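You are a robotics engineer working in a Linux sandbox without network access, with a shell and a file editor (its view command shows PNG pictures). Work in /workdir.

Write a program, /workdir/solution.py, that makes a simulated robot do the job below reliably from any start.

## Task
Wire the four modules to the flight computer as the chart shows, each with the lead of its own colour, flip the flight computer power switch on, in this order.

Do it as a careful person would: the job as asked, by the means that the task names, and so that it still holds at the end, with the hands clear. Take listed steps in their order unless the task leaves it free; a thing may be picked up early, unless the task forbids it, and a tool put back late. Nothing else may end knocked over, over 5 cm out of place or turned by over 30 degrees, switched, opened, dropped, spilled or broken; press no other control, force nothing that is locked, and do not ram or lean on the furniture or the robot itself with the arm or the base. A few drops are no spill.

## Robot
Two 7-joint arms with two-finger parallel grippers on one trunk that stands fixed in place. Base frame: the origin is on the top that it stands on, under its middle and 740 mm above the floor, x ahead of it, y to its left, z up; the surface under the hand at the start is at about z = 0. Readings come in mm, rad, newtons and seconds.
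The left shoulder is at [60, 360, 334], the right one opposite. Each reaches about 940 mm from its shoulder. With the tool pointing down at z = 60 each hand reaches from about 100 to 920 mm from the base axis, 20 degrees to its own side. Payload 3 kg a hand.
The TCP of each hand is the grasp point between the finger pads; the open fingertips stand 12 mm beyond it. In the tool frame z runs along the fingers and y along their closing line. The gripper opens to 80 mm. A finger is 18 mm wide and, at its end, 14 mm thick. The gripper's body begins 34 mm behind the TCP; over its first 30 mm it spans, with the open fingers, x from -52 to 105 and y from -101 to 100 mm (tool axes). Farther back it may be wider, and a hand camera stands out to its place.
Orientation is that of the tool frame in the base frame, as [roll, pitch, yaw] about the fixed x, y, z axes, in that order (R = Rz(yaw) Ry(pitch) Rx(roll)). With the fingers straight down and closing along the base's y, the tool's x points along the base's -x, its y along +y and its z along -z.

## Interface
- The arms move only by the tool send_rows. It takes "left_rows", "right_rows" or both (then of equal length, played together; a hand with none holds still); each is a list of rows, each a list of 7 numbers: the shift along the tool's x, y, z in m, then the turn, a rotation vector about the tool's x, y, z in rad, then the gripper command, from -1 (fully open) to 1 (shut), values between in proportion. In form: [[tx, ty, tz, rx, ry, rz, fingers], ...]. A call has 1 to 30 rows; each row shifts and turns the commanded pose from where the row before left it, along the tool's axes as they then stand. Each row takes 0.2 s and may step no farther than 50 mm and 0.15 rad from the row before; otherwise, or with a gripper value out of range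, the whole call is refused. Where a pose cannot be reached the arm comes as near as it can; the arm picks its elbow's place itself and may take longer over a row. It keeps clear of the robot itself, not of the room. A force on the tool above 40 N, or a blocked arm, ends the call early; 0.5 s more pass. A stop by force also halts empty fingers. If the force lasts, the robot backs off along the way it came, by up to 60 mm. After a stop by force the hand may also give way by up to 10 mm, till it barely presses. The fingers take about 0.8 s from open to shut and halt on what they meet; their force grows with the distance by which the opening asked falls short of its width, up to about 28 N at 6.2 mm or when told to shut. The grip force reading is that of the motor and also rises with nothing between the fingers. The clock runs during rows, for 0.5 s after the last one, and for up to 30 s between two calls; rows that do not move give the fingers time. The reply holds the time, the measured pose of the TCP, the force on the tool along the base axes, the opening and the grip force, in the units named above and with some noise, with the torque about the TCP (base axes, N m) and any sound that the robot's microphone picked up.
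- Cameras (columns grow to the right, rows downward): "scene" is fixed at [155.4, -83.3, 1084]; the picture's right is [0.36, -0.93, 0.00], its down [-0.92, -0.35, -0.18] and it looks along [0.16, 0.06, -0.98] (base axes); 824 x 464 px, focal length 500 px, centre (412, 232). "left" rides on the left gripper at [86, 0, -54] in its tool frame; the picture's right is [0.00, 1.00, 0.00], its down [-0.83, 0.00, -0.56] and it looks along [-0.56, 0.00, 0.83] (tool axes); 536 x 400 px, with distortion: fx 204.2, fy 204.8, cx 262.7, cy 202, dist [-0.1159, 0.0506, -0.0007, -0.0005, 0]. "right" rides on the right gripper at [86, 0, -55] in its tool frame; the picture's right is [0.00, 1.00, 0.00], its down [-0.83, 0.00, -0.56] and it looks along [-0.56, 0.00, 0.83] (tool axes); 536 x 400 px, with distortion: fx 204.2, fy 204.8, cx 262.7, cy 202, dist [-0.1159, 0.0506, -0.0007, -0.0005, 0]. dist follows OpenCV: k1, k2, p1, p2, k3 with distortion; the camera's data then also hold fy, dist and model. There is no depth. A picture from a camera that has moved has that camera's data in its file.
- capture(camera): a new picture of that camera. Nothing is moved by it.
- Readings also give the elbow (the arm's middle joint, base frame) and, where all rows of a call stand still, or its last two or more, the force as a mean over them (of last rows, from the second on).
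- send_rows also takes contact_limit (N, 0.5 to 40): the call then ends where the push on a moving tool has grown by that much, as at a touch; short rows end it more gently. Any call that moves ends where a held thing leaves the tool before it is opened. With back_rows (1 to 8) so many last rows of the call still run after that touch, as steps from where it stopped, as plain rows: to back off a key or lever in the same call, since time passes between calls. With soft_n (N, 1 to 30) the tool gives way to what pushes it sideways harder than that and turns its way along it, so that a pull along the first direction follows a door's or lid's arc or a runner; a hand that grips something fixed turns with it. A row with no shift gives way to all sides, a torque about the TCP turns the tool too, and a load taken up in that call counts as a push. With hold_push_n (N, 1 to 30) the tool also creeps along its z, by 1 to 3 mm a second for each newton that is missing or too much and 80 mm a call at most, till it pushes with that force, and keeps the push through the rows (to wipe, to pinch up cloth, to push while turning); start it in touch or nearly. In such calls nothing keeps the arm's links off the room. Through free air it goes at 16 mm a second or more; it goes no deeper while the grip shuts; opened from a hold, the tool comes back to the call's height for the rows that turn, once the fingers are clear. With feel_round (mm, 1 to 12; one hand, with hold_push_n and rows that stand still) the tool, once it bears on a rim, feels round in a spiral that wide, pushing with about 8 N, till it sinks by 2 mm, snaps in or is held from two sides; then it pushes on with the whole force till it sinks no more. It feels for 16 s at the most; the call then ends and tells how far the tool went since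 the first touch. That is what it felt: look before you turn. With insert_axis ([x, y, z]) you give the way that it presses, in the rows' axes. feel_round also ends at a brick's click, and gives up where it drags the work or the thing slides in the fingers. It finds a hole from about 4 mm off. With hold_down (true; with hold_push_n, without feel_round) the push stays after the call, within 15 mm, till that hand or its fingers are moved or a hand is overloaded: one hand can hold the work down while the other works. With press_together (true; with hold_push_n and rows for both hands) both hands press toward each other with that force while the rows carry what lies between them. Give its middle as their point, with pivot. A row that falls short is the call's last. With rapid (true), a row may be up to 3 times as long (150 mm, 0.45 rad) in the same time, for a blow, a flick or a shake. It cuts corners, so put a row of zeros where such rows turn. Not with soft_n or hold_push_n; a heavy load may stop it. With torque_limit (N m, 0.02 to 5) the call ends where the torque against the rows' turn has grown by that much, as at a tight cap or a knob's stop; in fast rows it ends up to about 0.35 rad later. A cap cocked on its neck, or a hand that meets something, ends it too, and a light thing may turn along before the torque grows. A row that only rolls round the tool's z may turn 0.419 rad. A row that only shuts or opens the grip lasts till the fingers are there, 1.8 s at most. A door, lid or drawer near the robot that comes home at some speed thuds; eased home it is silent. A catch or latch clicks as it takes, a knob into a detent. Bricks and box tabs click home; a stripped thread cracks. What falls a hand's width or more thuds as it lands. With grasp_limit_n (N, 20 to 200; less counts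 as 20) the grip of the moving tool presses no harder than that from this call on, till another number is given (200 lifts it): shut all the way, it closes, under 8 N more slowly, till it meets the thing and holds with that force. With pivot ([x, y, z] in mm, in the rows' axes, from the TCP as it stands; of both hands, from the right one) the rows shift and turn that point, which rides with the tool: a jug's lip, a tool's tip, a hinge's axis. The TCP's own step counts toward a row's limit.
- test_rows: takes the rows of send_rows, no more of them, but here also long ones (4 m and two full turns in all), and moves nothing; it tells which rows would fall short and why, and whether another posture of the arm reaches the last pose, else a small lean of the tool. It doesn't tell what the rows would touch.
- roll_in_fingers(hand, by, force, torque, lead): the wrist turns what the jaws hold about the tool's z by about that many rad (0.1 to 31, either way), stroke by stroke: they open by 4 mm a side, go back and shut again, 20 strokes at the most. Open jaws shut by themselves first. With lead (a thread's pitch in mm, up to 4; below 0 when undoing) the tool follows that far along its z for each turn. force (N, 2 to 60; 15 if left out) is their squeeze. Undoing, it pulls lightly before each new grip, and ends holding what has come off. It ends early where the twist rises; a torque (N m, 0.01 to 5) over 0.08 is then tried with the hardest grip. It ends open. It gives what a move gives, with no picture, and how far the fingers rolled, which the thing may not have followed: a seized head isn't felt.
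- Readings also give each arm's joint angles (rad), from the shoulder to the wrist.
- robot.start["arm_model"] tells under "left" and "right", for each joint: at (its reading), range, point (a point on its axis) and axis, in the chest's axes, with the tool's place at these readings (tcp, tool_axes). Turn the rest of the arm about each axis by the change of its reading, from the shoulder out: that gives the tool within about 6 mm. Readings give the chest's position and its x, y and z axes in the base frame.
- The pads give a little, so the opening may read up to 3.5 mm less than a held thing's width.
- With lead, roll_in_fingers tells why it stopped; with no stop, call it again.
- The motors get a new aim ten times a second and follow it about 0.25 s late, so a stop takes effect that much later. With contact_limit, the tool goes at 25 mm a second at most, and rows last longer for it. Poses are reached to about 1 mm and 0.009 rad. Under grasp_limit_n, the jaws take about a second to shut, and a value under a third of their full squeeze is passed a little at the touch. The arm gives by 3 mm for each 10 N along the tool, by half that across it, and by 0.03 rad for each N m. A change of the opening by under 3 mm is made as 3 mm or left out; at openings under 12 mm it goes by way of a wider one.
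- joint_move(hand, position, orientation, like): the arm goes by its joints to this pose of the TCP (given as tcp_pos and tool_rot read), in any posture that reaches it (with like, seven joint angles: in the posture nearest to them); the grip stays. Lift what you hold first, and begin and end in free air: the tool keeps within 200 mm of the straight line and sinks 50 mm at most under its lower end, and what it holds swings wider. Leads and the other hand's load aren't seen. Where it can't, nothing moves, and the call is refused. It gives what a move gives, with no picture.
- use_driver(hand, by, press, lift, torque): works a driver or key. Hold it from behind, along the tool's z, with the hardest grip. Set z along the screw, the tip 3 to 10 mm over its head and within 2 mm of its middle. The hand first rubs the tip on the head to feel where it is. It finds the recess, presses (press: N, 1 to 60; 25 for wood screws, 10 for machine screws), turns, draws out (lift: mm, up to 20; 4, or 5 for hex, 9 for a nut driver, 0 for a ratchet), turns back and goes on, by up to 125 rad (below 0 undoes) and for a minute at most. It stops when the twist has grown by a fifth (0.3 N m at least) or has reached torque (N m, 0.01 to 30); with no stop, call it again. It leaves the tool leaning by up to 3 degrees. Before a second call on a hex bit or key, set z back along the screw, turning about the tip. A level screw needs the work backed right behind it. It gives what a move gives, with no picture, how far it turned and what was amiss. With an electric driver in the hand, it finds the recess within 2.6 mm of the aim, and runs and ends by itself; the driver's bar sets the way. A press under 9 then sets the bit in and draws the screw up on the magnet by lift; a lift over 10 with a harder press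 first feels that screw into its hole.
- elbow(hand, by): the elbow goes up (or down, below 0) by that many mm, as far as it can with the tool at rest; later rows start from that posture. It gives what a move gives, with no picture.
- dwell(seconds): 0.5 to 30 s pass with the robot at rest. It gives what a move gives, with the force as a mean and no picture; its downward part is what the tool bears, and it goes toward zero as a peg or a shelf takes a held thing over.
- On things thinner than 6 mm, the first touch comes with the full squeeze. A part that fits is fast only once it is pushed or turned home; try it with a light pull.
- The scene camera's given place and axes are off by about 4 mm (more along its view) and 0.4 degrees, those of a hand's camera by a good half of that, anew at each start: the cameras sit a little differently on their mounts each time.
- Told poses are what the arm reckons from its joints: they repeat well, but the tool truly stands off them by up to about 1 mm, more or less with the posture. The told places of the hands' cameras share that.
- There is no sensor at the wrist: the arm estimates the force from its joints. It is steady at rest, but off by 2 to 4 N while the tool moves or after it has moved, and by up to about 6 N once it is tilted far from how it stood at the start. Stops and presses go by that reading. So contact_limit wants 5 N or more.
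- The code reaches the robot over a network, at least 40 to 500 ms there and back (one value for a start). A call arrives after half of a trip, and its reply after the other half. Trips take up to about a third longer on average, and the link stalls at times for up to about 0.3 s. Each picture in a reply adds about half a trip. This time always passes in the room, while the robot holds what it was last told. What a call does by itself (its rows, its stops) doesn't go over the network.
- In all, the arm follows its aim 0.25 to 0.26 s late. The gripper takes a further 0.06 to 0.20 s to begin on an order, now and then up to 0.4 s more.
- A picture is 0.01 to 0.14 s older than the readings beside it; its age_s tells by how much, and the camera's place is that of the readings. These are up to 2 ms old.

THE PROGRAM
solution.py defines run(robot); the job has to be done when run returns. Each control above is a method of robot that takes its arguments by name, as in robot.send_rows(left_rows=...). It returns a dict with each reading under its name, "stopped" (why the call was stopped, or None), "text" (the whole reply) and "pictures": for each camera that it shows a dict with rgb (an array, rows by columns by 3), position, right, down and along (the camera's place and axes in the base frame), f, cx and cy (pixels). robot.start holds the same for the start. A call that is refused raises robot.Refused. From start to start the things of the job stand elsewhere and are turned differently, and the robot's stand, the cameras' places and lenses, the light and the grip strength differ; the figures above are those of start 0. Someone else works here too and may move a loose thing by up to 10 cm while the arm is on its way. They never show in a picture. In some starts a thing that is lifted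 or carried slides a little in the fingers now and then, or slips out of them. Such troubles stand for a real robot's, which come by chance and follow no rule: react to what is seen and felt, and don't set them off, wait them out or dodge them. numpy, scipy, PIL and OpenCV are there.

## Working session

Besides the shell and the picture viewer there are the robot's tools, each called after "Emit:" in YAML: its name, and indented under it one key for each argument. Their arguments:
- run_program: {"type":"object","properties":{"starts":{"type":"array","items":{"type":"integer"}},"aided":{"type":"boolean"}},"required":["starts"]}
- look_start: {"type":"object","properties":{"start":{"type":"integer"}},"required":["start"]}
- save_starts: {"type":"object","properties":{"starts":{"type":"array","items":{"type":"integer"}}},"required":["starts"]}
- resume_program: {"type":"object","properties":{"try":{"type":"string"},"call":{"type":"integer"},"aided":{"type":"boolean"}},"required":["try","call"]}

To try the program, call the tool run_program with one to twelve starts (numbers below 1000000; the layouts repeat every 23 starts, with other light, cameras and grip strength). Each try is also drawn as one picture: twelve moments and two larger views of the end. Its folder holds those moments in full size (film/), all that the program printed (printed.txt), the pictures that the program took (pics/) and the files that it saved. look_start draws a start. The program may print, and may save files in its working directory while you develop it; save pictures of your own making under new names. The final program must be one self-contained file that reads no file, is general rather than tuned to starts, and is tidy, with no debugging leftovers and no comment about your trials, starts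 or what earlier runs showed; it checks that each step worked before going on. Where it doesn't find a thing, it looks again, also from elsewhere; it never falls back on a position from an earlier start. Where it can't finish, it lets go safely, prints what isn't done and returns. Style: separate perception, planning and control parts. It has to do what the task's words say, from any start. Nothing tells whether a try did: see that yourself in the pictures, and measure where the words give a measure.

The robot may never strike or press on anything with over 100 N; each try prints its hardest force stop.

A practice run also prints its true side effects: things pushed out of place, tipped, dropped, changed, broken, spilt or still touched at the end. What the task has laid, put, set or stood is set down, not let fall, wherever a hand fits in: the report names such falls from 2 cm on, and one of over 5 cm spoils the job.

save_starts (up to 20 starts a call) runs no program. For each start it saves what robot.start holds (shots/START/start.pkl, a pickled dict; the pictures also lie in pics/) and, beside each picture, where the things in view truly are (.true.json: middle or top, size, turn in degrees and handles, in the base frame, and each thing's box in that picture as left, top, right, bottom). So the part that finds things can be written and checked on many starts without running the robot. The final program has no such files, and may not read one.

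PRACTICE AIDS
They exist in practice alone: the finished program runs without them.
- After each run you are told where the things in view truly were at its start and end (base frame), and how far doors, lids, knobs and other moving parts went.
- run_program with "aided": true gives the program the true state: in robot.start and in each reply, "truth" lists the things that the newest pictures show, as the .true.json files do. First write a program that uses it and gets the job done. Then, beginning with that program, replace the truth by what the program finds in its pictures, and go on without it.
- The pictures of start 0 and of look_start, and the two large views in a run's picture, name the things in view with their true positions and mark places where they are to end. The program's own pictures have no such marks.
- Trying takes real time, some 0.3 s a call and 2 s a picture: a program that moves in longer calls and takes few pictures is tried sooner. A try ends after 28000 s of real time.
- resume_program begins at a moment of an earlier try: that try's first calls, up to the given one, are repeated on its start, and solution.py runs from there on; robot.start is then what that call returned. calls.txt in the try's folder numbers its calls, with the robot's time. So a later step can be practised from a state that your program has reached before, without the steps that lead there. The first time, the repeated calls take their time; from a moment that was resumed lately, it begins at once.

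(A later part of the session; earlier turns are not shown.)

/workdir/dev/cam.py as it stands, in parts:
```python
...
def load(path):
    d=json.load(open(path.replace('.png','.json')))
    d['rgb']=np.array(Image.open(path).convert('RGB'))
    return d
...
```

```bash
cd /workdir; ls; ls dev runs | head -80; cat solution.py; cat dev/base2.py
```

```text
dev
pics
runs
shots
solution.py
start0
v
dev:
ba.py
base.py
base2.py
cam.py
mont.py
q5r.npy
t1.py
t2.py
t3.py
t4.py

runs:
002_start1
004_start0
005_start5
006_start0
007_start0
008_start0
009_start0
010_start0
011_start0
012_start0
013_start0
013_start1
013_start10
013_start11
013_start2
013_start3
013_start4
013_start5
013_start6
013_start7
013_start8
013_start9
import numpy as np, time, os, sys
from scipy.spatial.transform import Rotation as Rot

def tool(yaw=0.0, lean=0.0):
    down = np.diag([-1.0, 1.0, -1.0])
    return Rot.from_euler('z', yaw).as_matrix() @ Rot.from_euler('y', -lean).as_matrix() @ down

class Arm:
    def __init__(s, robot, side, grip=-1.0):
        s.robot, s.side = robot, side
        s.r = robot.start
        s.grip = grip; s.sync()
    def sync(s): s.cp, s.cR = s.p, s.R
    @property
    def p(s): return np.array(s.r[s.side+'_tcp_pos'], float)
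    @property
    def R(s): return Rot.from_euler('xyz', s.r[s.side+'_tool_rot']).as_matrix()
    def rows(s, p, R, step=40, astep=0.12):
        p0, R0 = s.cp, s.cR
        rv = Rot.from_matrix(R0.T @ R).as_rotvec()
        n = int(max(1, np.ceil(np.linalg.norm(p-p0)/step), np.ceil(np.linalg.norm(rv)/astep)))
        out = []
        for i in range(n):
            Ri = R0 @ Rot.from_rotvec(rv*i/n).as_matrix()
            out.append([*(Ri.T @ (p-p0)/n/1000), *(rv/n), s.grip])
        s.cp, s.cR = p, R
        return [[float(v) for v in r] for r in out]
    def send(s, rows, quiet=False, **kw):
        s.r = s.robot.send_rows(**{s.side+'_rows': rows}, **kw)
        ex=[l[:60] for l in s.r['text'].split('\n') if not l.startswith(('left','right','chest','time_s'))]
        if not quiet or ex: print(s.side[0], s.r['time_s'], 'p', s.p, 'err', (s.p-s.cp).round(1), np.degrees(Rot.from_matrix(s.R@s.cR.T).as_rotvec()).round(1), 'F', s.r[s.side+'_ft_force'], 'w', s.r[s.side+'_grip_width'], ex)
        if s.r['stopped']: s.sync()
        return s.r
    def move(s, p, R=None, step=40, hold=0, **kw):
        R = s.cR if R is None else R
        return s.send(s.rows(np.array(p, float), R, step)+[[0,0,0,0,0,0,s.grip]]*hold, **kw)
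    def by(s,d,**kw): return s.move(s.cp+np.array(d,float),**kw)
    def fine(s,p,R=None,tol=0.35,n=3):
        R = s.cR if R is None else R
        p=np.array(p,float)
        s.move(p,R,step=15,quiet=True)
        for i in range(n):
            e=p-s.p
            if np.abs(e).max()<tol: break
            s.cp=s.cp-0.7*e; s.cR=Rot.from_rotvec(-0.7*Rot.from_matrix(R@s.R.T).as_rotvec()).as_matrix()@s.cR
            s.move(p,R,quiet=True)
        print('  fine',s.p,(s.p-p).round(1),i)
    def opening(s, w, n=1):
        s.grip = 1-2*w/80
        return s.send([[0,0,0,0,0,0,s.grip]]*n)
    def shot(s, cam=None):
        return s.robot.capture(camera=cam or s.side)
def plugs(r):
    return [x for x in r['truth'] if x['name']=='plug']
def near(r,xy):
    return min(plugs(r),key=lambda x:np.hypot(x['centre'][0]-xy[0],x['centre'][1]-xy[1]))
def pick(A,pl,lean,back=0,z=15.5,w=36):
    c=np.array(pl['centre'],float); h=np.radians(pl['yaw']+90); d=np.array([np.cos(h),np.sin(h),0])
    R=tool(h,lean); p=c-back*d; p[2]=z
    A.grip=1-2*w/80
    A.move(p+[0,0,40],R)
    A.fine(p,R)
    A.opening(0)
    off=A.R.T@(c-A.p)
    A.move(p+[0,0,20],R,step=10); r=A.shot(); print(near(r,c))
    return off

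import pickle
def both(L,R,pl,Rl,pr,Rr):
    a=L.rows(np.array(pl,float),Rl); b=R.rows(np.array(pr,float),Rr)
    n=max(len(a),len(b))
    a+=[[0,0,0,0,0,0,L.grip]]*(n-len(a)); b+=[[0,0,0,0,0,0,R.grip]]*(n-len(b))
    L.r=R.r=L.robot.send_rows(left_rows=a,right_rows=b)
def run(robot):
    R = Arm(robot,'right'); L=Arm(robot,'left')
    log=[]
    y0=[t for t in robot.start['truth'] if 'switch' in t['name']]
    def shot(A,tag):
        r=A.shot(); log.append(dict(tag=tag,side=A.side,pic=r['pictures'][A.side],truth=r['truth'],p=A.p,R=A.R,q=A.r[A.side+'_joint angles'])); return r
    both(L,R,[L.p[0],L.p[1],max(L.p[2],390)],tool(),[R.p[0],R.p[1],max(R.p[2],390)],tool())
    both(L,R,[400,220,390],tool(),[400,-220,390],tool())
    both(L,R,[290,220,240],tool(0,-0.15),[290,-220,240],tool(0,-0.15))
    y0+=[t for t in shot(L,'survey')['truth']+shot(R,'survey')['truth'] if 'switch' in t['name']]
    y0=y0[0]['centre'][1]+70
    both(L,R,[330,450,300],tool(),[330,-450,300],tool())
    for A,s in ((L,1),(R,-1)):
        A.move([380,y0+s*60,200],tool(0,0))
        for p,y,l in [([430,70*s,130],-0.6*s,0.1),([420,0,150],0,-0.1),([430,-70*s,130],0.6*s,0.1),([410,0,140],0,0.7)]:
            A.move(np.array(p)+[0,y0,0],tool(y,l),hold=1); shot(A,'cal')
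        if s==1:
            A.move([450,y0,280],tool(0,0.9),hold=1); shot(A,'chart')
        A.move([410,y0+s*250,110],tool(0,0.35),hold=1); shot(A,'mod')
        A.move([330,450*s,300],tool())
    pickle.dump(log,open('log.pkl','wb'))
import numpy as np, time, os, sys
from scipy.spatial.transform import Rotation as Rot

def tool(yaw=0.0, lean=0.0):
    down = np.diag([-1.0, 1.0, -1.0])
    return Rot.from_euler('z', yaw).as_matrix() @ Rot.from_euler('y', -lean).as_matrix() @ down

class Arm:
    def __init__(s, robot, side, grip=-1.0):
        s.robot, s.side = robot, side
        s.r = robot.start
        s.grip = grip; s.sync()
    def sync(s): s.cp, s.cR = s.p, s.R
    @property
    def p(s): return np.array(s.r[s.side+'_tcp_pos'], float)
    @property
    def R(s): return Rot.from_euler('xyz', s.r[s.side+'_tool_rot']).as_matrix()
    def rows(s, p, R, step=40, astep=0.12):
        p0, R0 = s.cp, s.cR
        rv = Rot.from_matrix(R0.T @ R).as_rotvec()
        n = int(max(1, np.ceil(np.linalg.norm(p-p0)/step), np.ceil(np.linalg.norm(rv)/astep)))
        out = []
        for i in range(n):
            Ri = R0 @ Rot.from_rotvec(rv*i/n).as_matrix()
            out.append([*(Ri.T @ (p-p0)/n/1000), *(rv/n), s.grip])
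        s.cp, s.cR = p, R
        return [[float(v) for v in r] for r in out]
    def send(s, rows, quiet=False, **kw):
        s.r = s.robot.send_rows(**{s.side+'_rows': rows}, **kw)
        ex=[l[:60] for l in s.r['text'].split('\n') if not l.startswith(('left','right','chest','time_s'))]
        if not quiet or ex: print(s.side[0], s.r['time_s'], 'p', s.p, 'err', (s.p-s.cp).round(1), np.degrees(Rot.from_matrix(s.R@s.cR.T).as_rotvec()).round(1), 'F', s.r[s.side+'_ft_force'], 'w', s.r[s.side+'_grip_width'], ex)
        if s.r['stopped']: s.sync()
        return s.r
    def move(s, p, R=None, step=40, hold=0, **kw):
        R = s.cR if R is None else R
        return s.send(s.rows(np.array(p, float), R, step)+[[0,0,0,0,0,0,s.grip]]*hold, **kw)
    def by(s,d,**kw): return s.move(s.cp+np.array(d,float),**kw)
    def fine(s,p,R=None,tol=0.35,n=3):
        R = s.cR if R is None else R
        p=np.array(p,float)
        s.move(p,R,step=15,quiet=True)
        for i in range(n):
            e=p-s.p
            if np.abs(e).max()<tol: break
            s.cp=s.cp-0.7*e; s.cR=Rot.from_rotvec(-0.7*Rot.from_matrix(R@s.R.T).as_rotvec()).as_matrix()@s.cR
            s.move(p,R,quiet=True)
        print('  fine',s.p,(s.p-p).round(1),i)
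    def opening(s, w, n=1):
        s.grip = 1-2*w/80
        return s.send([[0,0,0,0,0,0,s.grip]]*n)
    def shot(s, cam=None):
        return s.robot.capture(camera=cam or s.side)
def plugs(r):
    return [x for x in r['truth'] if x['name']=='plug']
def near(r,xy):
    return min(plugs(r),key=lambda x:np.hypot(x['centre'][0]-xy[0],x['centre'][1]-xy[1]))
def pick(A,pl,lean,back=0,z=15.5,w=36):
    c=np.array(pl['centre'],float); h=np.radians(pl['yaw']+90); d=np.array([np.cos(h),np.sin(h),0])
    R=tool(h,lean); p=c-back*d; p[2]=z
    A.grip=1-2*w/80
    A.move(p+[0,0,40],R)
    A.fine(p,R)
    A.opening(0)
    off=A.R.T@(c-A.p)
    A.move(p+[0,0,20],R,step=10); r=A.shot(); print(near(r,c))
    return off
```

```bash
cd /workdir; cat dev/cam.py dev/ba.py dev/mont.py dev/t4.py; cat shots/0/pics/000_scene.true.json | head -c 5000
```

```text
import json, numpy as np, cv2
from PIL import Image
def load(path):
    d=json.load(open(path.replace('.png','.json')))
    d['rgb']=np.array(Image.open(path).convert('RGB'))
    return d
class Cam:
    def __init__(s,d):
        if isinstance(d,str): d=load(d)
        s.rgb=d['rgb']; s.p=np.array(d['position'],float)
        s.A=np.array([d['right'],d['down'],d['along']],float)
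        s.K=np.array([[d['f'],0,d['cx']],[0,d.get('fy',d['f']),d['cy']],[0,0,1.]])
        s.D=np.array(d.get('dist',[0]*5),float)
    def proj(s,P):
        P=np.asarray(P,float); q=(P-s.p)@s.A.T
        x=q[...,0]/q[...,2]; y=q[...,1]/q[...,2]; r2=x*x+y*y
        k1,k2,p1,p2,k3=s.D
        g=1+k1*r2+k2*r2*r2+k3*r2**3
        xd=x*g+2*p1*x*y+p2*(r2+2*x*x); yd=y*g+p1*(r2+2*y*y)+2*p2*x*y
        uv=np.stack([s.K[0,0]*xd+s.K[0,2],s.K[1,1]*yd+s.K[1,2]],-1)
        uv[q[...,2]<=1]=-1e4
        return uv
    def ray(s,uv):
        uv=np.asarray(uv,float).reshape(-1,1,2)
        n=cv2.undistortPointsIter(uv,s.K,s.D,None,None,(3,50,1e-9)).reshape(-1,2)
        d=np.c_[n,np.ones(len(n))]@s.A
        return d/np.linalg.norm(d,axis=1)[:,None]
    def plane(s,o,u,v,nu,nv):
        i,j=np.meshgrid(np.arange(nu),np.arange(nv))
        P=np.array(o,float)+i[...,None]*np.array(u,float)+j[...,None]*np.array(v,float)
        m=s.proj(P).astype(np.float32)
        return cv2.remap(s.rgb,m[...,0],m[...,1],cv2.INTER_CUBIC)
def tri(cams,uvs):
    M=np.zeros((3,3));b=np.zeros(3)
    for c,uv in zip(cams,uvs):
        d=c.ray(uv)[0];Q=np.eye(3)-np.outer(d,d);M+=Q;b+=Q@c.p
    P=np.linalg.solve(M,b)
    return P,[np.round(c.proj(P[None])[0]-uv,1) for c,uv in zip(cams,uvs)]
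import sys,glob; sys.path.insert(0,'/workdir/dev')
from cam import *
from scipy.optimize import least_squares
from scipy.spatial.transform import Rotation as Rot
from scipy.ndimage import map_coordinates
import copy
def adj(c,q):
    c=copy.copy(c); c.p=c.p+q[:3]@c.A; c.A=Rot.from_rotvec(q[3:]).as_matrix()@c.A; return c
def fitlabel(c,P,u,v,w,h):
    k=4;m=5
    u=np.array(u,float);v=np.array(v,float)
    nu=int((w+2*m)*k)+1; nv=int((h+2*m)*k)+1
    uv=c.proj(np.array([P+a*u*w/2+b*v*h/2 for a in(-1,1) for b in (-1,1)]))
    if uv.min()<5 or uv[:,0].max()>530 or uv[:,1].max()>335: return None
    if (uv[:,1]>245).any() and ((np.abs(uv[:,0]-263)>62).any()): return None
    im=c.plane(P-u*(w/2+m)-v*(h/2+m),u/k,v/k,nu,nv).min(2).astype(np.float32)
    T=np.zeros((int(h*k)+2*2*k+1,int(w*k)+2*2*k+1),np.float32); T[2*k:-2*k,2*k:-2*k]=1
    T[int(3.5*k):-int(3.5*k),int(3.5*k):-int(3.5*k)]=0.35
    T=cv2.GaussianBlur(T,(0,0),1.5); T-=T.mean()
    r=cv2.matchTemplate(im,T,cv2.TM_CCOEFF_NORMED)
    j,i=np.unravel_index(r.argmax(),r.shape)
    if r.max()<0.6 or min(i,j)==0 or i==r.shape[1]-1 or j==r.shape[0]-1: return None
    di=0.5*(r[j,i-1]-r[j,i+1])/(r[j,i-1]-2*r[j,i]+r[j,i+1]); dj=0.5*(r[j-1,i]-r[j+1,i])/(r[j-1,i]-2*r[j,i]+r[j+1,i])
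    Q=P+u*((i+di)/k-(m-2))+v*((j+dj)/k-(m-2))
    n=np.cross(u,v); d=Q-c.p; 
    if abs(n@d)/np.linalg.norm(d)<0.4: return None
    return c.proj(Q[None])[0]
if __name__=='__main__':
    d='runs/005_start5/pics/'
    C=[Cam(d+'%03d_right.png'%i) for i in (21,23,26,28,31,33,36,39,41)]
    def f(u,v,c,r): return (535-(u-536*c),399-(v-400*r))
    print(tri([C[0],C[5],C[6]],[f(208,153,0,0),f(760,619,1,1),f(1349,589,2,1)]))
    pts=[np.array([452,y,39.]) for y in np.linspace(78.75,-78.75,6)]+[np.array([463,y,48.]) for y in np.linspace(78.75,-78.75,6)]
    ax=[((0,-1,0),(0,0,-1))]*6+[((0,-1,0),(-1,0,0))]*6
    q=np.zeros(6)
    for it in range(4):
        obs=[]
        for ci,c in enumerate(C):
            for pi,P in enumerate(pts):
                o=fitlabel(adj(c,q),P,*ax[pi],13 if pi<6 else 14,13 if pi<6 else 14)
                if o is not None: obs.append((ci,pi,o))
        def res(x):
            cs=[adj(c,x[:6]) for c in C];P=x[6:].reshape(-1,3)
            return np.r_[np.concatenate([cs[ci].proj(P[pi][None])[0]-o for ci,pi,o in obs]),0.001*(P-np.array(pts)).ravel()]
        s=least_squares(res,np.r_[q,np.ravel(pts)],loss='soft_l1',f_scale=0.3)
        q=s.x[:6];pts=list(s.x[6:].reshape(-1,3))
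        print(len(obs),np.round(q[:3],2),np.round(np.degrees(q[3:]),2),np.median(np.abs(s.fun[:2*len(obs)])))
    print(np.round(pts,2))
    for ci in range(len(C)):
        e=np.array([s.fun[2*k:2*k+2] for k,o in enumerate(obs) if o[0]==ci]); print(ci,len(e),e.mean(0).round(2) if len(e) else '')
    np.save('dev/q5r.npy',q)
import sys
from PIL import Image, ImageDraw
def mont(files, out, cols=3, scale=1.0, flip=True, crop=None):
    ims=[]
    for f in files:
        im=Image.open(f).convert('RGB')
        if crop: im=im.crop(crop)
        if flip and 'scene' not in f and 'film' not in f: im=im.rotate(180)
        if scale!=1: im=im.resize((int(im.width*scale),int(im.height*scale)),Image.BICUBIC)
        ImageDraw.Draw(im).text((3,3),f.split('/')[-1],fill=(255,0,255))
        ims.append(im)
    w=max(i.width for i in ims);h=max(i.height for i in ims)
    W=Image.new('RGB',(w*min(cols,len(ims)),h*((len(ims)+cols-1)//cols)))
    for k,i in enumerate(ims): W.paste(i,((k%cols)*w,(k//cols)*h))
    W.save(out)
if __name__=='__main__':
    import argparse
    a=argparse.ArgumentParser(); a.add_argument('files',nargs='+'); a.add_argument('-o',default='/workdir/v/a.png'); a.add_argument('-c',type=int,default=3); a.add_argument('-s',type=float,default=1); a.add_argument('--crop'); a.add_argument('--noflip',action='store_true')
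    a=a.parse_args(); mont(a.files,a.o,a.c,a.s,not a.noflip,tuple(map(int,a.crop.split(','))) if a.crop else None)
import sys,glob; sys.path.insert(0,'/workdir/dev')
from ba import *
q=np.load('dev/q5r.npy')
d='runs/005_start5/pics/'
C={i:adj(Cam(d+'%03d_right.png'%i),q) for i in (9,12,14,21,23,26,28,31,33,36,39,41)}
def view(c,o,u,v,w,h,k,g=0.6,step=5):
    o=np.array(o,float);u=np.array(u,float);v=np.array(v,float)
    im=c.plane(o,u/k,v/k,int(w*k),int(h*k)); im=np.clip(255*(im/255.)**g,0,255).astype(np.uint8)
    iu=np.abs(u).argmax(); iv=np.abs(v).argmax()
    for t in range(-600,700,step):
        a=(t-o[iu])/u[iu]*k
        if 0<=a<im.shape[1]:
            cv2.line(im,(int(a),0),(int(a),6),(255,0,255)); cv2.putText(im,str(t),(int(a)-8,16),0,0.3,(255,0,255))
            for t2 in range(-600,700,step):
                b=(t2-o[iv])/v[iv]*k
                if 0<=b<im.shape[0]: cv2.circle(im,(int(a),int(b)),1,(0,255,255),-1)
        b=(t-o[iv])/v[iv]*k
        if 0<=b<im.shape[0]: cv2.line(im,(0,int(b)),(6,int(b)),(255,0,255)); cv2.putText(im,str(t),(8,int(b)+3),0,0.3,(255,0,255))
    return im
if __name__=='__main__':
    a=view(C[31],[454,0,55],[0,-1,0],[0,0,-1],50,60,10)
    b=view(C[21],[360,15,14],[0,-1,0],[-1,0,0],50,60,10)
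    c=view(C[21],[360,15,9.25],[0,-1,0],[-1,0,0],50,60,10)
    e=view(C[31],[316,15,30],[0,-1,0],[0,0,-1],50,40,10)
    p=np.array([350.4,-480.4,99.8])
    f=view(C[9],[341.4,-450.4,119.8],[0,-1,0],[0,0,-1],60,40,10,1)
    g=view(C[12],[341.3,-420.6,120],[0,-1,0],[0,0,-1],40,40,10,1)
    Image.fromarray(np.vstack([np.hstack([a,b,c]),np.hstack([e,f,g])])).save('v/a.png')
{"time_s": 0.0, "things": [{"name": "data lead", "centre": [273.0, 69.0, 4.0], "corners": [[217.0, 117.0, 2.0], [210.0, 28.0, 3.0], [372.0, 3.0, 7.0], [377.0, 128.0, 7.0]], "top_z": 7.0, "box": [333, 193, 411, 281]}, {"name": "plug", "centre": [398.0, 128.0, 7.0], "size": [20.0, 14.0, 47.0], "yaw": -92.0, "tilt": 90, "foot_top_z": [0.0, 14.0], "box": [356, 174, 368, 193]}, {"name": "plug", "centre": [393.0, 2.0, 7.0], "size": [20.0, 14.0, 47.0], "yaw": -90.0, "tilt": 90, "foot_top_z": [0.0, 14.0], "box": [408, 194, 420, 215]}, {"name": "data lead", "centre": [262.0, -246.0, 3.0], "corners": [[226.0, -179.0, 2.0], [191.0, -255.0, 2.0], [330.0, -343.0, 7.0], [379.0, -230.0, 7.0]], "top_z": 7.0, "box": [465, 248, 554, 335]}, {"name": "plug", "centre": [399.0, -238.0, 7.0], "size": [20.0, 14.0, 47.0], "yaw": -114.0, "tilt": 90, "foot_top_z": [0.0, 14.0], "box": [510, 231, 527, 249]}, {"name": "plug", "centre": [349.0, -352.0, 7.0], "size": [20.0, 14.0, 47.0], "yaw": -114.0, "tilt": 90, "foot_top_z": [0.0, 14.0], "box": [552, 271, 570, 289]}, {"name": "data lead", "centre": [271.0, 235.0, 3.0], "corners": [[354.0, 320.0, 7.0], [197.0, 257.0, 2.0], [230.0, 174.0, 2.0], [384.0, 200.0, 7.0]], "top_z": 7.0, "box": [267, 173, 331, 255]}, {"name": "plug", "centre": [375.0, 325.0, 7.0], "size": [20.0, 14.0, 47.0], "yaw": -76.0, "tilt": 90, "foot_top_z": [0.0, 14.0], "box": [271, 153, 282, 173]}, {"name": "plug", "centre":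 [405.0, 205.0, 7.0], "size": [20.0, 14.0, 47.0], "yaw": -76.0, "tilt": 90, "foot_top_z": [0.0, 14.0], "box": [326, 159, 337, 179]}, {"name": "data lead", "centre": [290.0, -62.0, 3.0], "corners": [[258.0, 2.0, 2.0], [217.0, -81.0, 2.0], [362.0, -152.0, 7.0], [406.0, -46.0, 7.0]], "top_z": 7.0, "box": [391, 208, 475, 294]}, {"name": "plug", "centre": [427.0, -52.0, 7.0], "size": [20.0, 14.0, 47.0], "yaw": -105.0, "tilt": 90, "foot_top_z": [0.0, 14.0], "box": [435, 190, 450, 209]}, {"name": "plug", "centre": [382.0, -161.0, 7.0], "size": [20.0, 14.0, 47.0], "yaw": -114.0, "tilt": 90, "foot_top_z": [0.0, 14.0], "box": [473, 227, 491, 244]}, {"name": "flight computer power switch", "centre": [497.0, -70.0, 72.0], "handles": [[495.0, -70.0, 76.0]], "moves": "turns", "axis": [0.0, 1.0, 0.0], "pivot": [505.0, -70.0, 55.0], "now": -0.0, "shut_open": [0.0, 50.0]}, {"name": "wiring chart", "centre": [624.0, 0.0, 171.0], "size": [420.0, 102.0, 341.0], "yaw": -90.0, "tilt": 0, "foot_top_z": [0.0, 341.0], "box": [355, 0, 594, 165]}, {"name": "brushless motor", "centre": [764.0, 262.0, 178.0], "size": [54.0, 28.0, 36.0], "yaw": 70.0, "tilt": 0, "foot_top_z": [160.0, 196.0]}, {"name": "propeller", "centre": [880.0, -210.0, 168.0], "size": [200.0, 33.0, 16.0], "yaw": -2.0, "tilt": 0, "foot_top_z": [160.0, 176.0], "box": [578, 0, 602, 44]}]}
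```

```bash
cd /workdir; cat > dev/show.py <<'E'
import pickle,sys,numpy as np
from PIL import Image, ImageDraw
def sheet(items,out,cols=3,s=1):
    ims=[]
    for name,rgb in items:
        im=Image.fromarray(rgb).rotate(180)
        if s!=1: im=im.resize((int(im.width*s),int(im.height*s)),Image.BICUBIC)
        ImageDraw.Draw(im).text((3,3),name,fill=(255,0,255)); ims.append(im)
    w=max(i.width for i in ims);h=max(i.height for i in ims)
    W=Image.new('RGB',(w*min(cols,len(ims)),h*((len(ims)+cols-1)//cols)))
    for k,i in enumerate(ims): W.paste(i,((k%cols)*w,(k//cols)*h))
    W.save(out)
if __name__=='__main__':
    log=pickle.load(open(f'runs/013_start{sys.argv[1]}/log.pkl','rb'))
    sheet([(l['tag']+l['side'],l['pic']['rgb']) for l in log[:12]],'v/a.png')
E
python3 dev/show.py 3; python3 -c "
import pickle
d=pickle.load(open('shots/3/start.pkl','rb'))
for k,v in d.items():
    if k not in('pictures',): print(k, v if k!='text' else '')
print({k:(v if k!='rgb' else 0) for k,v in d['pictures']['left'].items()})
"
```

```text
stopped None
text 
time_s 0.0
left_tcp_pos [540.6, 236.1, 357.5]
left_tool_rot [-3.142, 0.0, 3.141]
left_ft_force [0.0, 0.0, 0.0]
left_wrist_torque [0.0, 0.0, 0.0]
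left_grip_width 79.9
left_gripper_force 0.0
left_joint angles [0.159, -0.173, 0.089, 2.199, 0.017, 1.115, 0.239]
left_elbow [85.0, 348.8, 658.9]
right_tcp_pos [548.9, -317.2, 419.1]
right_tool_rot [-3.141, 0.0, 3.141]
right_ft_force [0.0, 0.0, 0.0]
right_wrist_torque [0.0, 0.0, 0.0]
right_grip_width 79.9
right_gripper_force 0.1
right_joint angles [0.038, -0.22, 0.044, 2.089, 0.01, 1.272, 0.079]
right_elbow [71.0, -356.0, 660.0]
chest position [-0.1, -0.0, 334.0]
chest axes [[1.0, 0.0, 0.0], [0.0, 1.0, 0.0], [0.0, 0.0, 1.0]]
arm_model {'left': {'at': [0.15813, -0.17314, 0.08971, 2.19929, 0.0178, 1.11457, 0.23876], 'range': [[-2.86234, 2.86234], [-1.72788, 1.72788], [-2.86234, 2.86234], [0.10472, 3.03687], [-2.86234, 2.86234], [-0.57596, 3.12414], [-3.64774, 2.07694]], 'point': [[60.0, 360.0, 0.0], [60.0, 360.0, 0.0], [6.2, 368.6, 311.3], [85.0, 348.5, 325.5], [454.9, 257.0, 230.5], [454.9, 257.0, 230.5], [540.5, 236.1, 123.5]], 'axis': [[0.0, 0.0, -1.0], [0.1575, 0.9875, 0.0], [0.1702, -0.0271, -0.985], [0.244, 0.9697, 0.0154], [-0.8724, 0.2125, 0.4403], [0.2364, 0.9717, -0.0005], [-0.0003, 0.0006, 1.0]], 'slides': [False, False, False, False, False, False, False], 'tcp': [540.5, 236.0, 23.5], 'tool_axes': [[-1.0, -0.0001, -0.0003], [-0.0001, 1.0, -0.0006], [0.0003, -0.0006, -1.0]]}, 'right': {'at': [0.03857, -0.22026, 0.04416, 2.08968, 0.011, 1.27252, 0.07819], 'range': [[-2.86234, 2.86234], [-1.72788, 1.72788], [-2.86234, 2.86234], [0.10472, 3.03687], [-2.86234, 2.86234], [-0.57596, 3.12414], [-3.64774, 2.07694]], 'point': [[60.0, -360.0, 0.0], [60.0, -360.0, 0.0], [-9.0, -362.7, 308.4], [71.2, -355.9, 326.4], [461.2, -324.3, 292.2], [461.2, -324.3, 292.2], [548.9, -317.3, 185.1]], 'axis': [[0.0, 0.0, 1.0], [-0.0386, 0.9993, 0.0], [-0.2183, -0.0084, 0.9758], [-0.0817, 0.9966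, -0.0097], [0.9527, 0.0752, -0.2944], [-0.0785, 0.9969, 0.0008], [-0.0007, 0.0008, -1.0]], 'slides': [False, False, False, False, False, False, False], 'tcp': [548.8, -317.2, 85.1], 'tool_axes': [[-1.0, -0.0003, 0.0007], [-0.0003, 1.0, 0.0008], [-0.0007, 0.0008, -1.0]]}}
{'position': array([454.9, 236.7, 411.5]), 'right': array([ 9.0e-04,  1.0e+00, -1.3e-03]), 'down': array([ 0.8264, -0.    ,  0.5632]), 'along': array([ 0.5632, -0.0016, -0.8264]), 'f': 204.2, 'cx': 262.7, 'cy': 202.0, 'fy': 204.8, 'dist': array([-0.1159,  0.0506, -0.0007, -0.0005,  0.    ]), 'model': 'radial', 'age_s': 0.022, 'rgb': 0}
```

View /workdir/v/a.png

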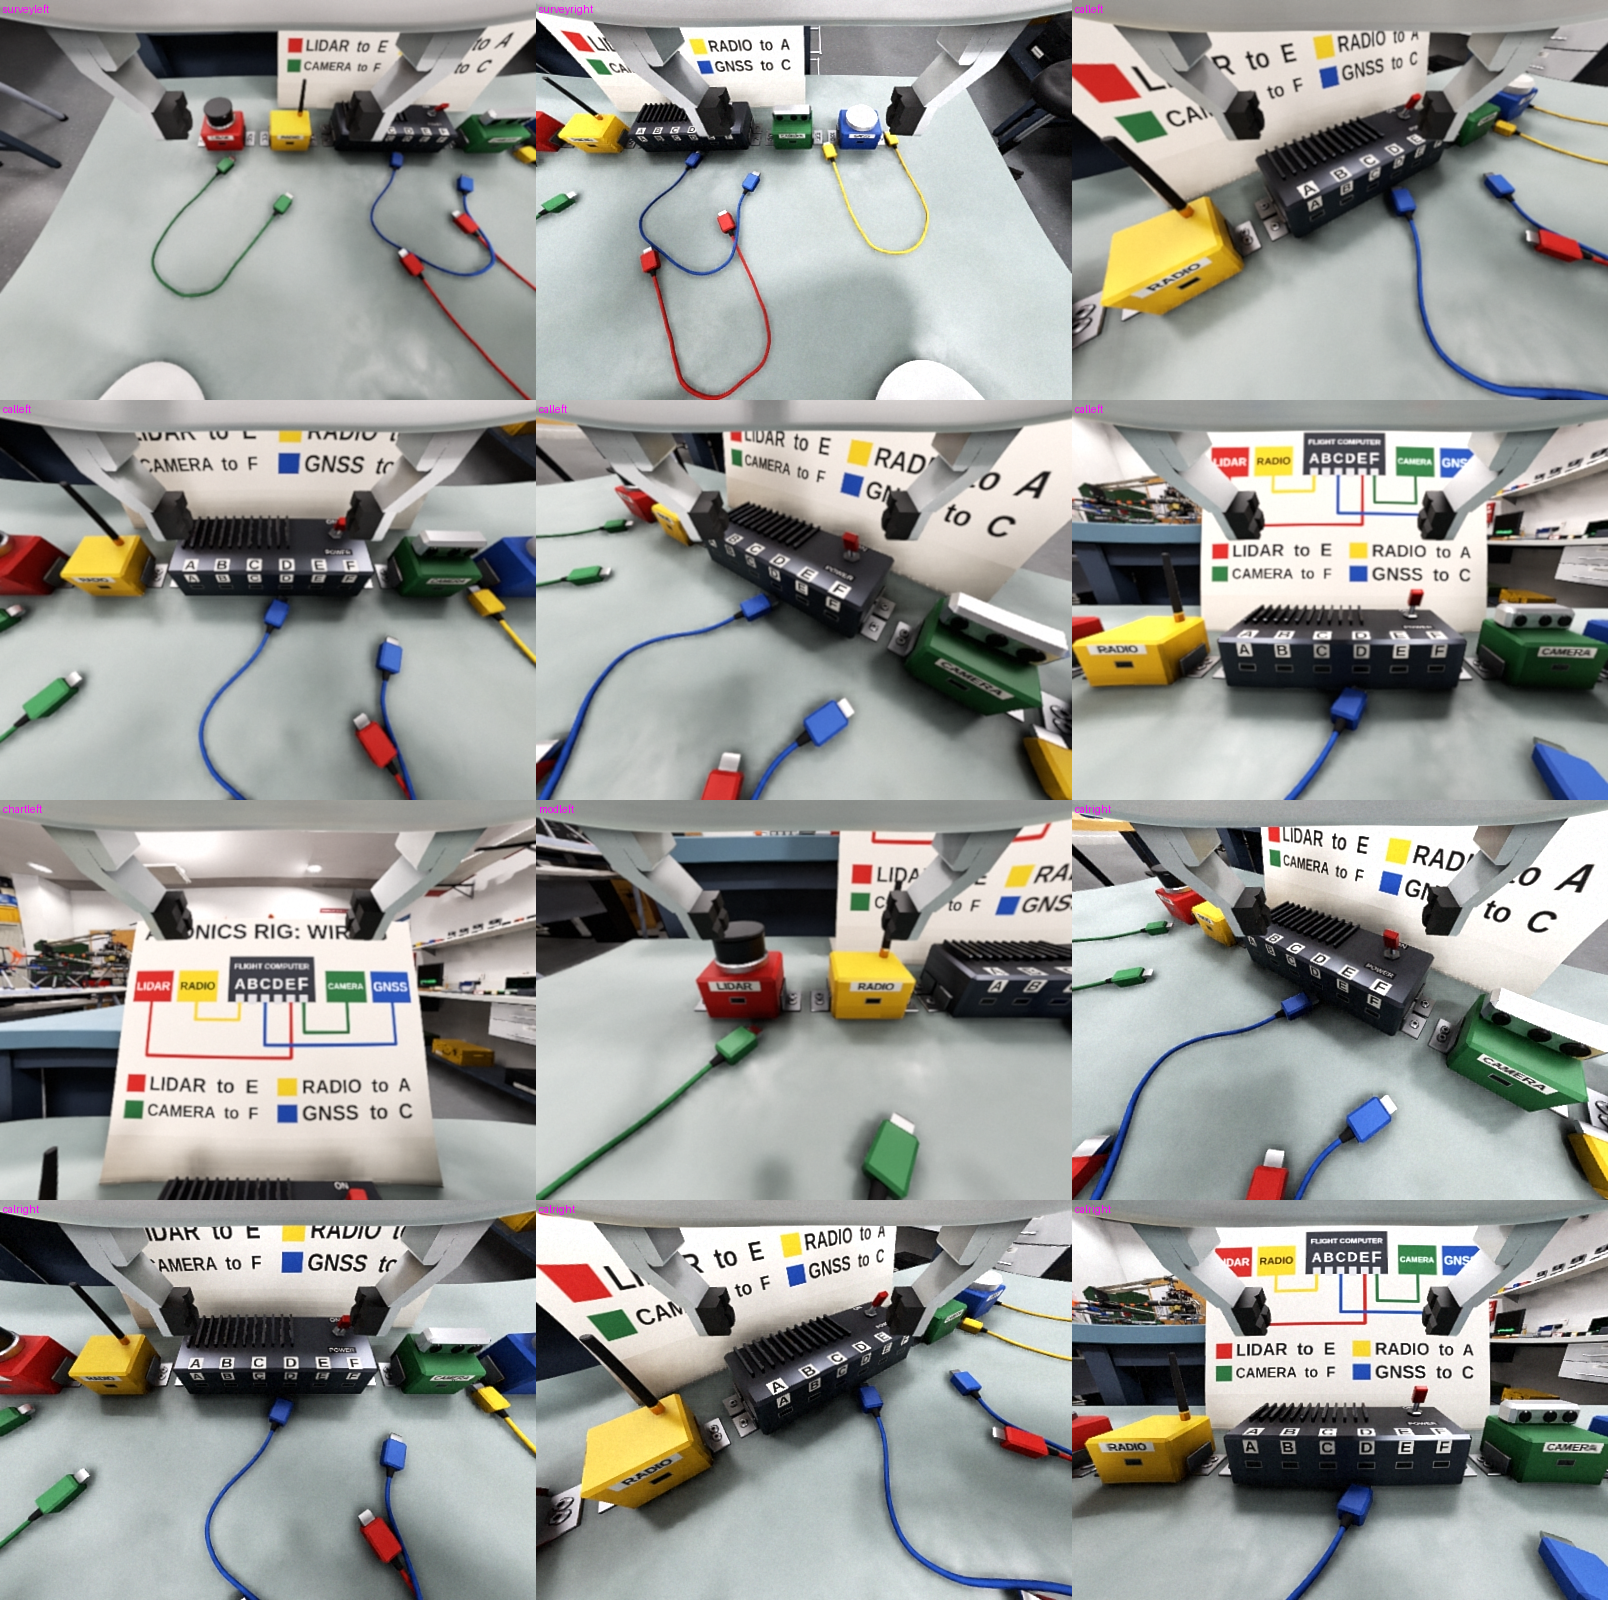

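```bash
cd /workdir; python3 -c "
import sys; sys.path.insert(0,'dev')
from show import *
it=[]
for k in range(12):
    log=pickle.load(open(f'runs/013_start{k}/log.pkl','rb'))
    it+=[(f'{k}'+l['side'],l['pic']['rgb']) for l in log[:2]]
sheet(it,'v/a.png',4,0.85)
"
```

```text
(no output)
```

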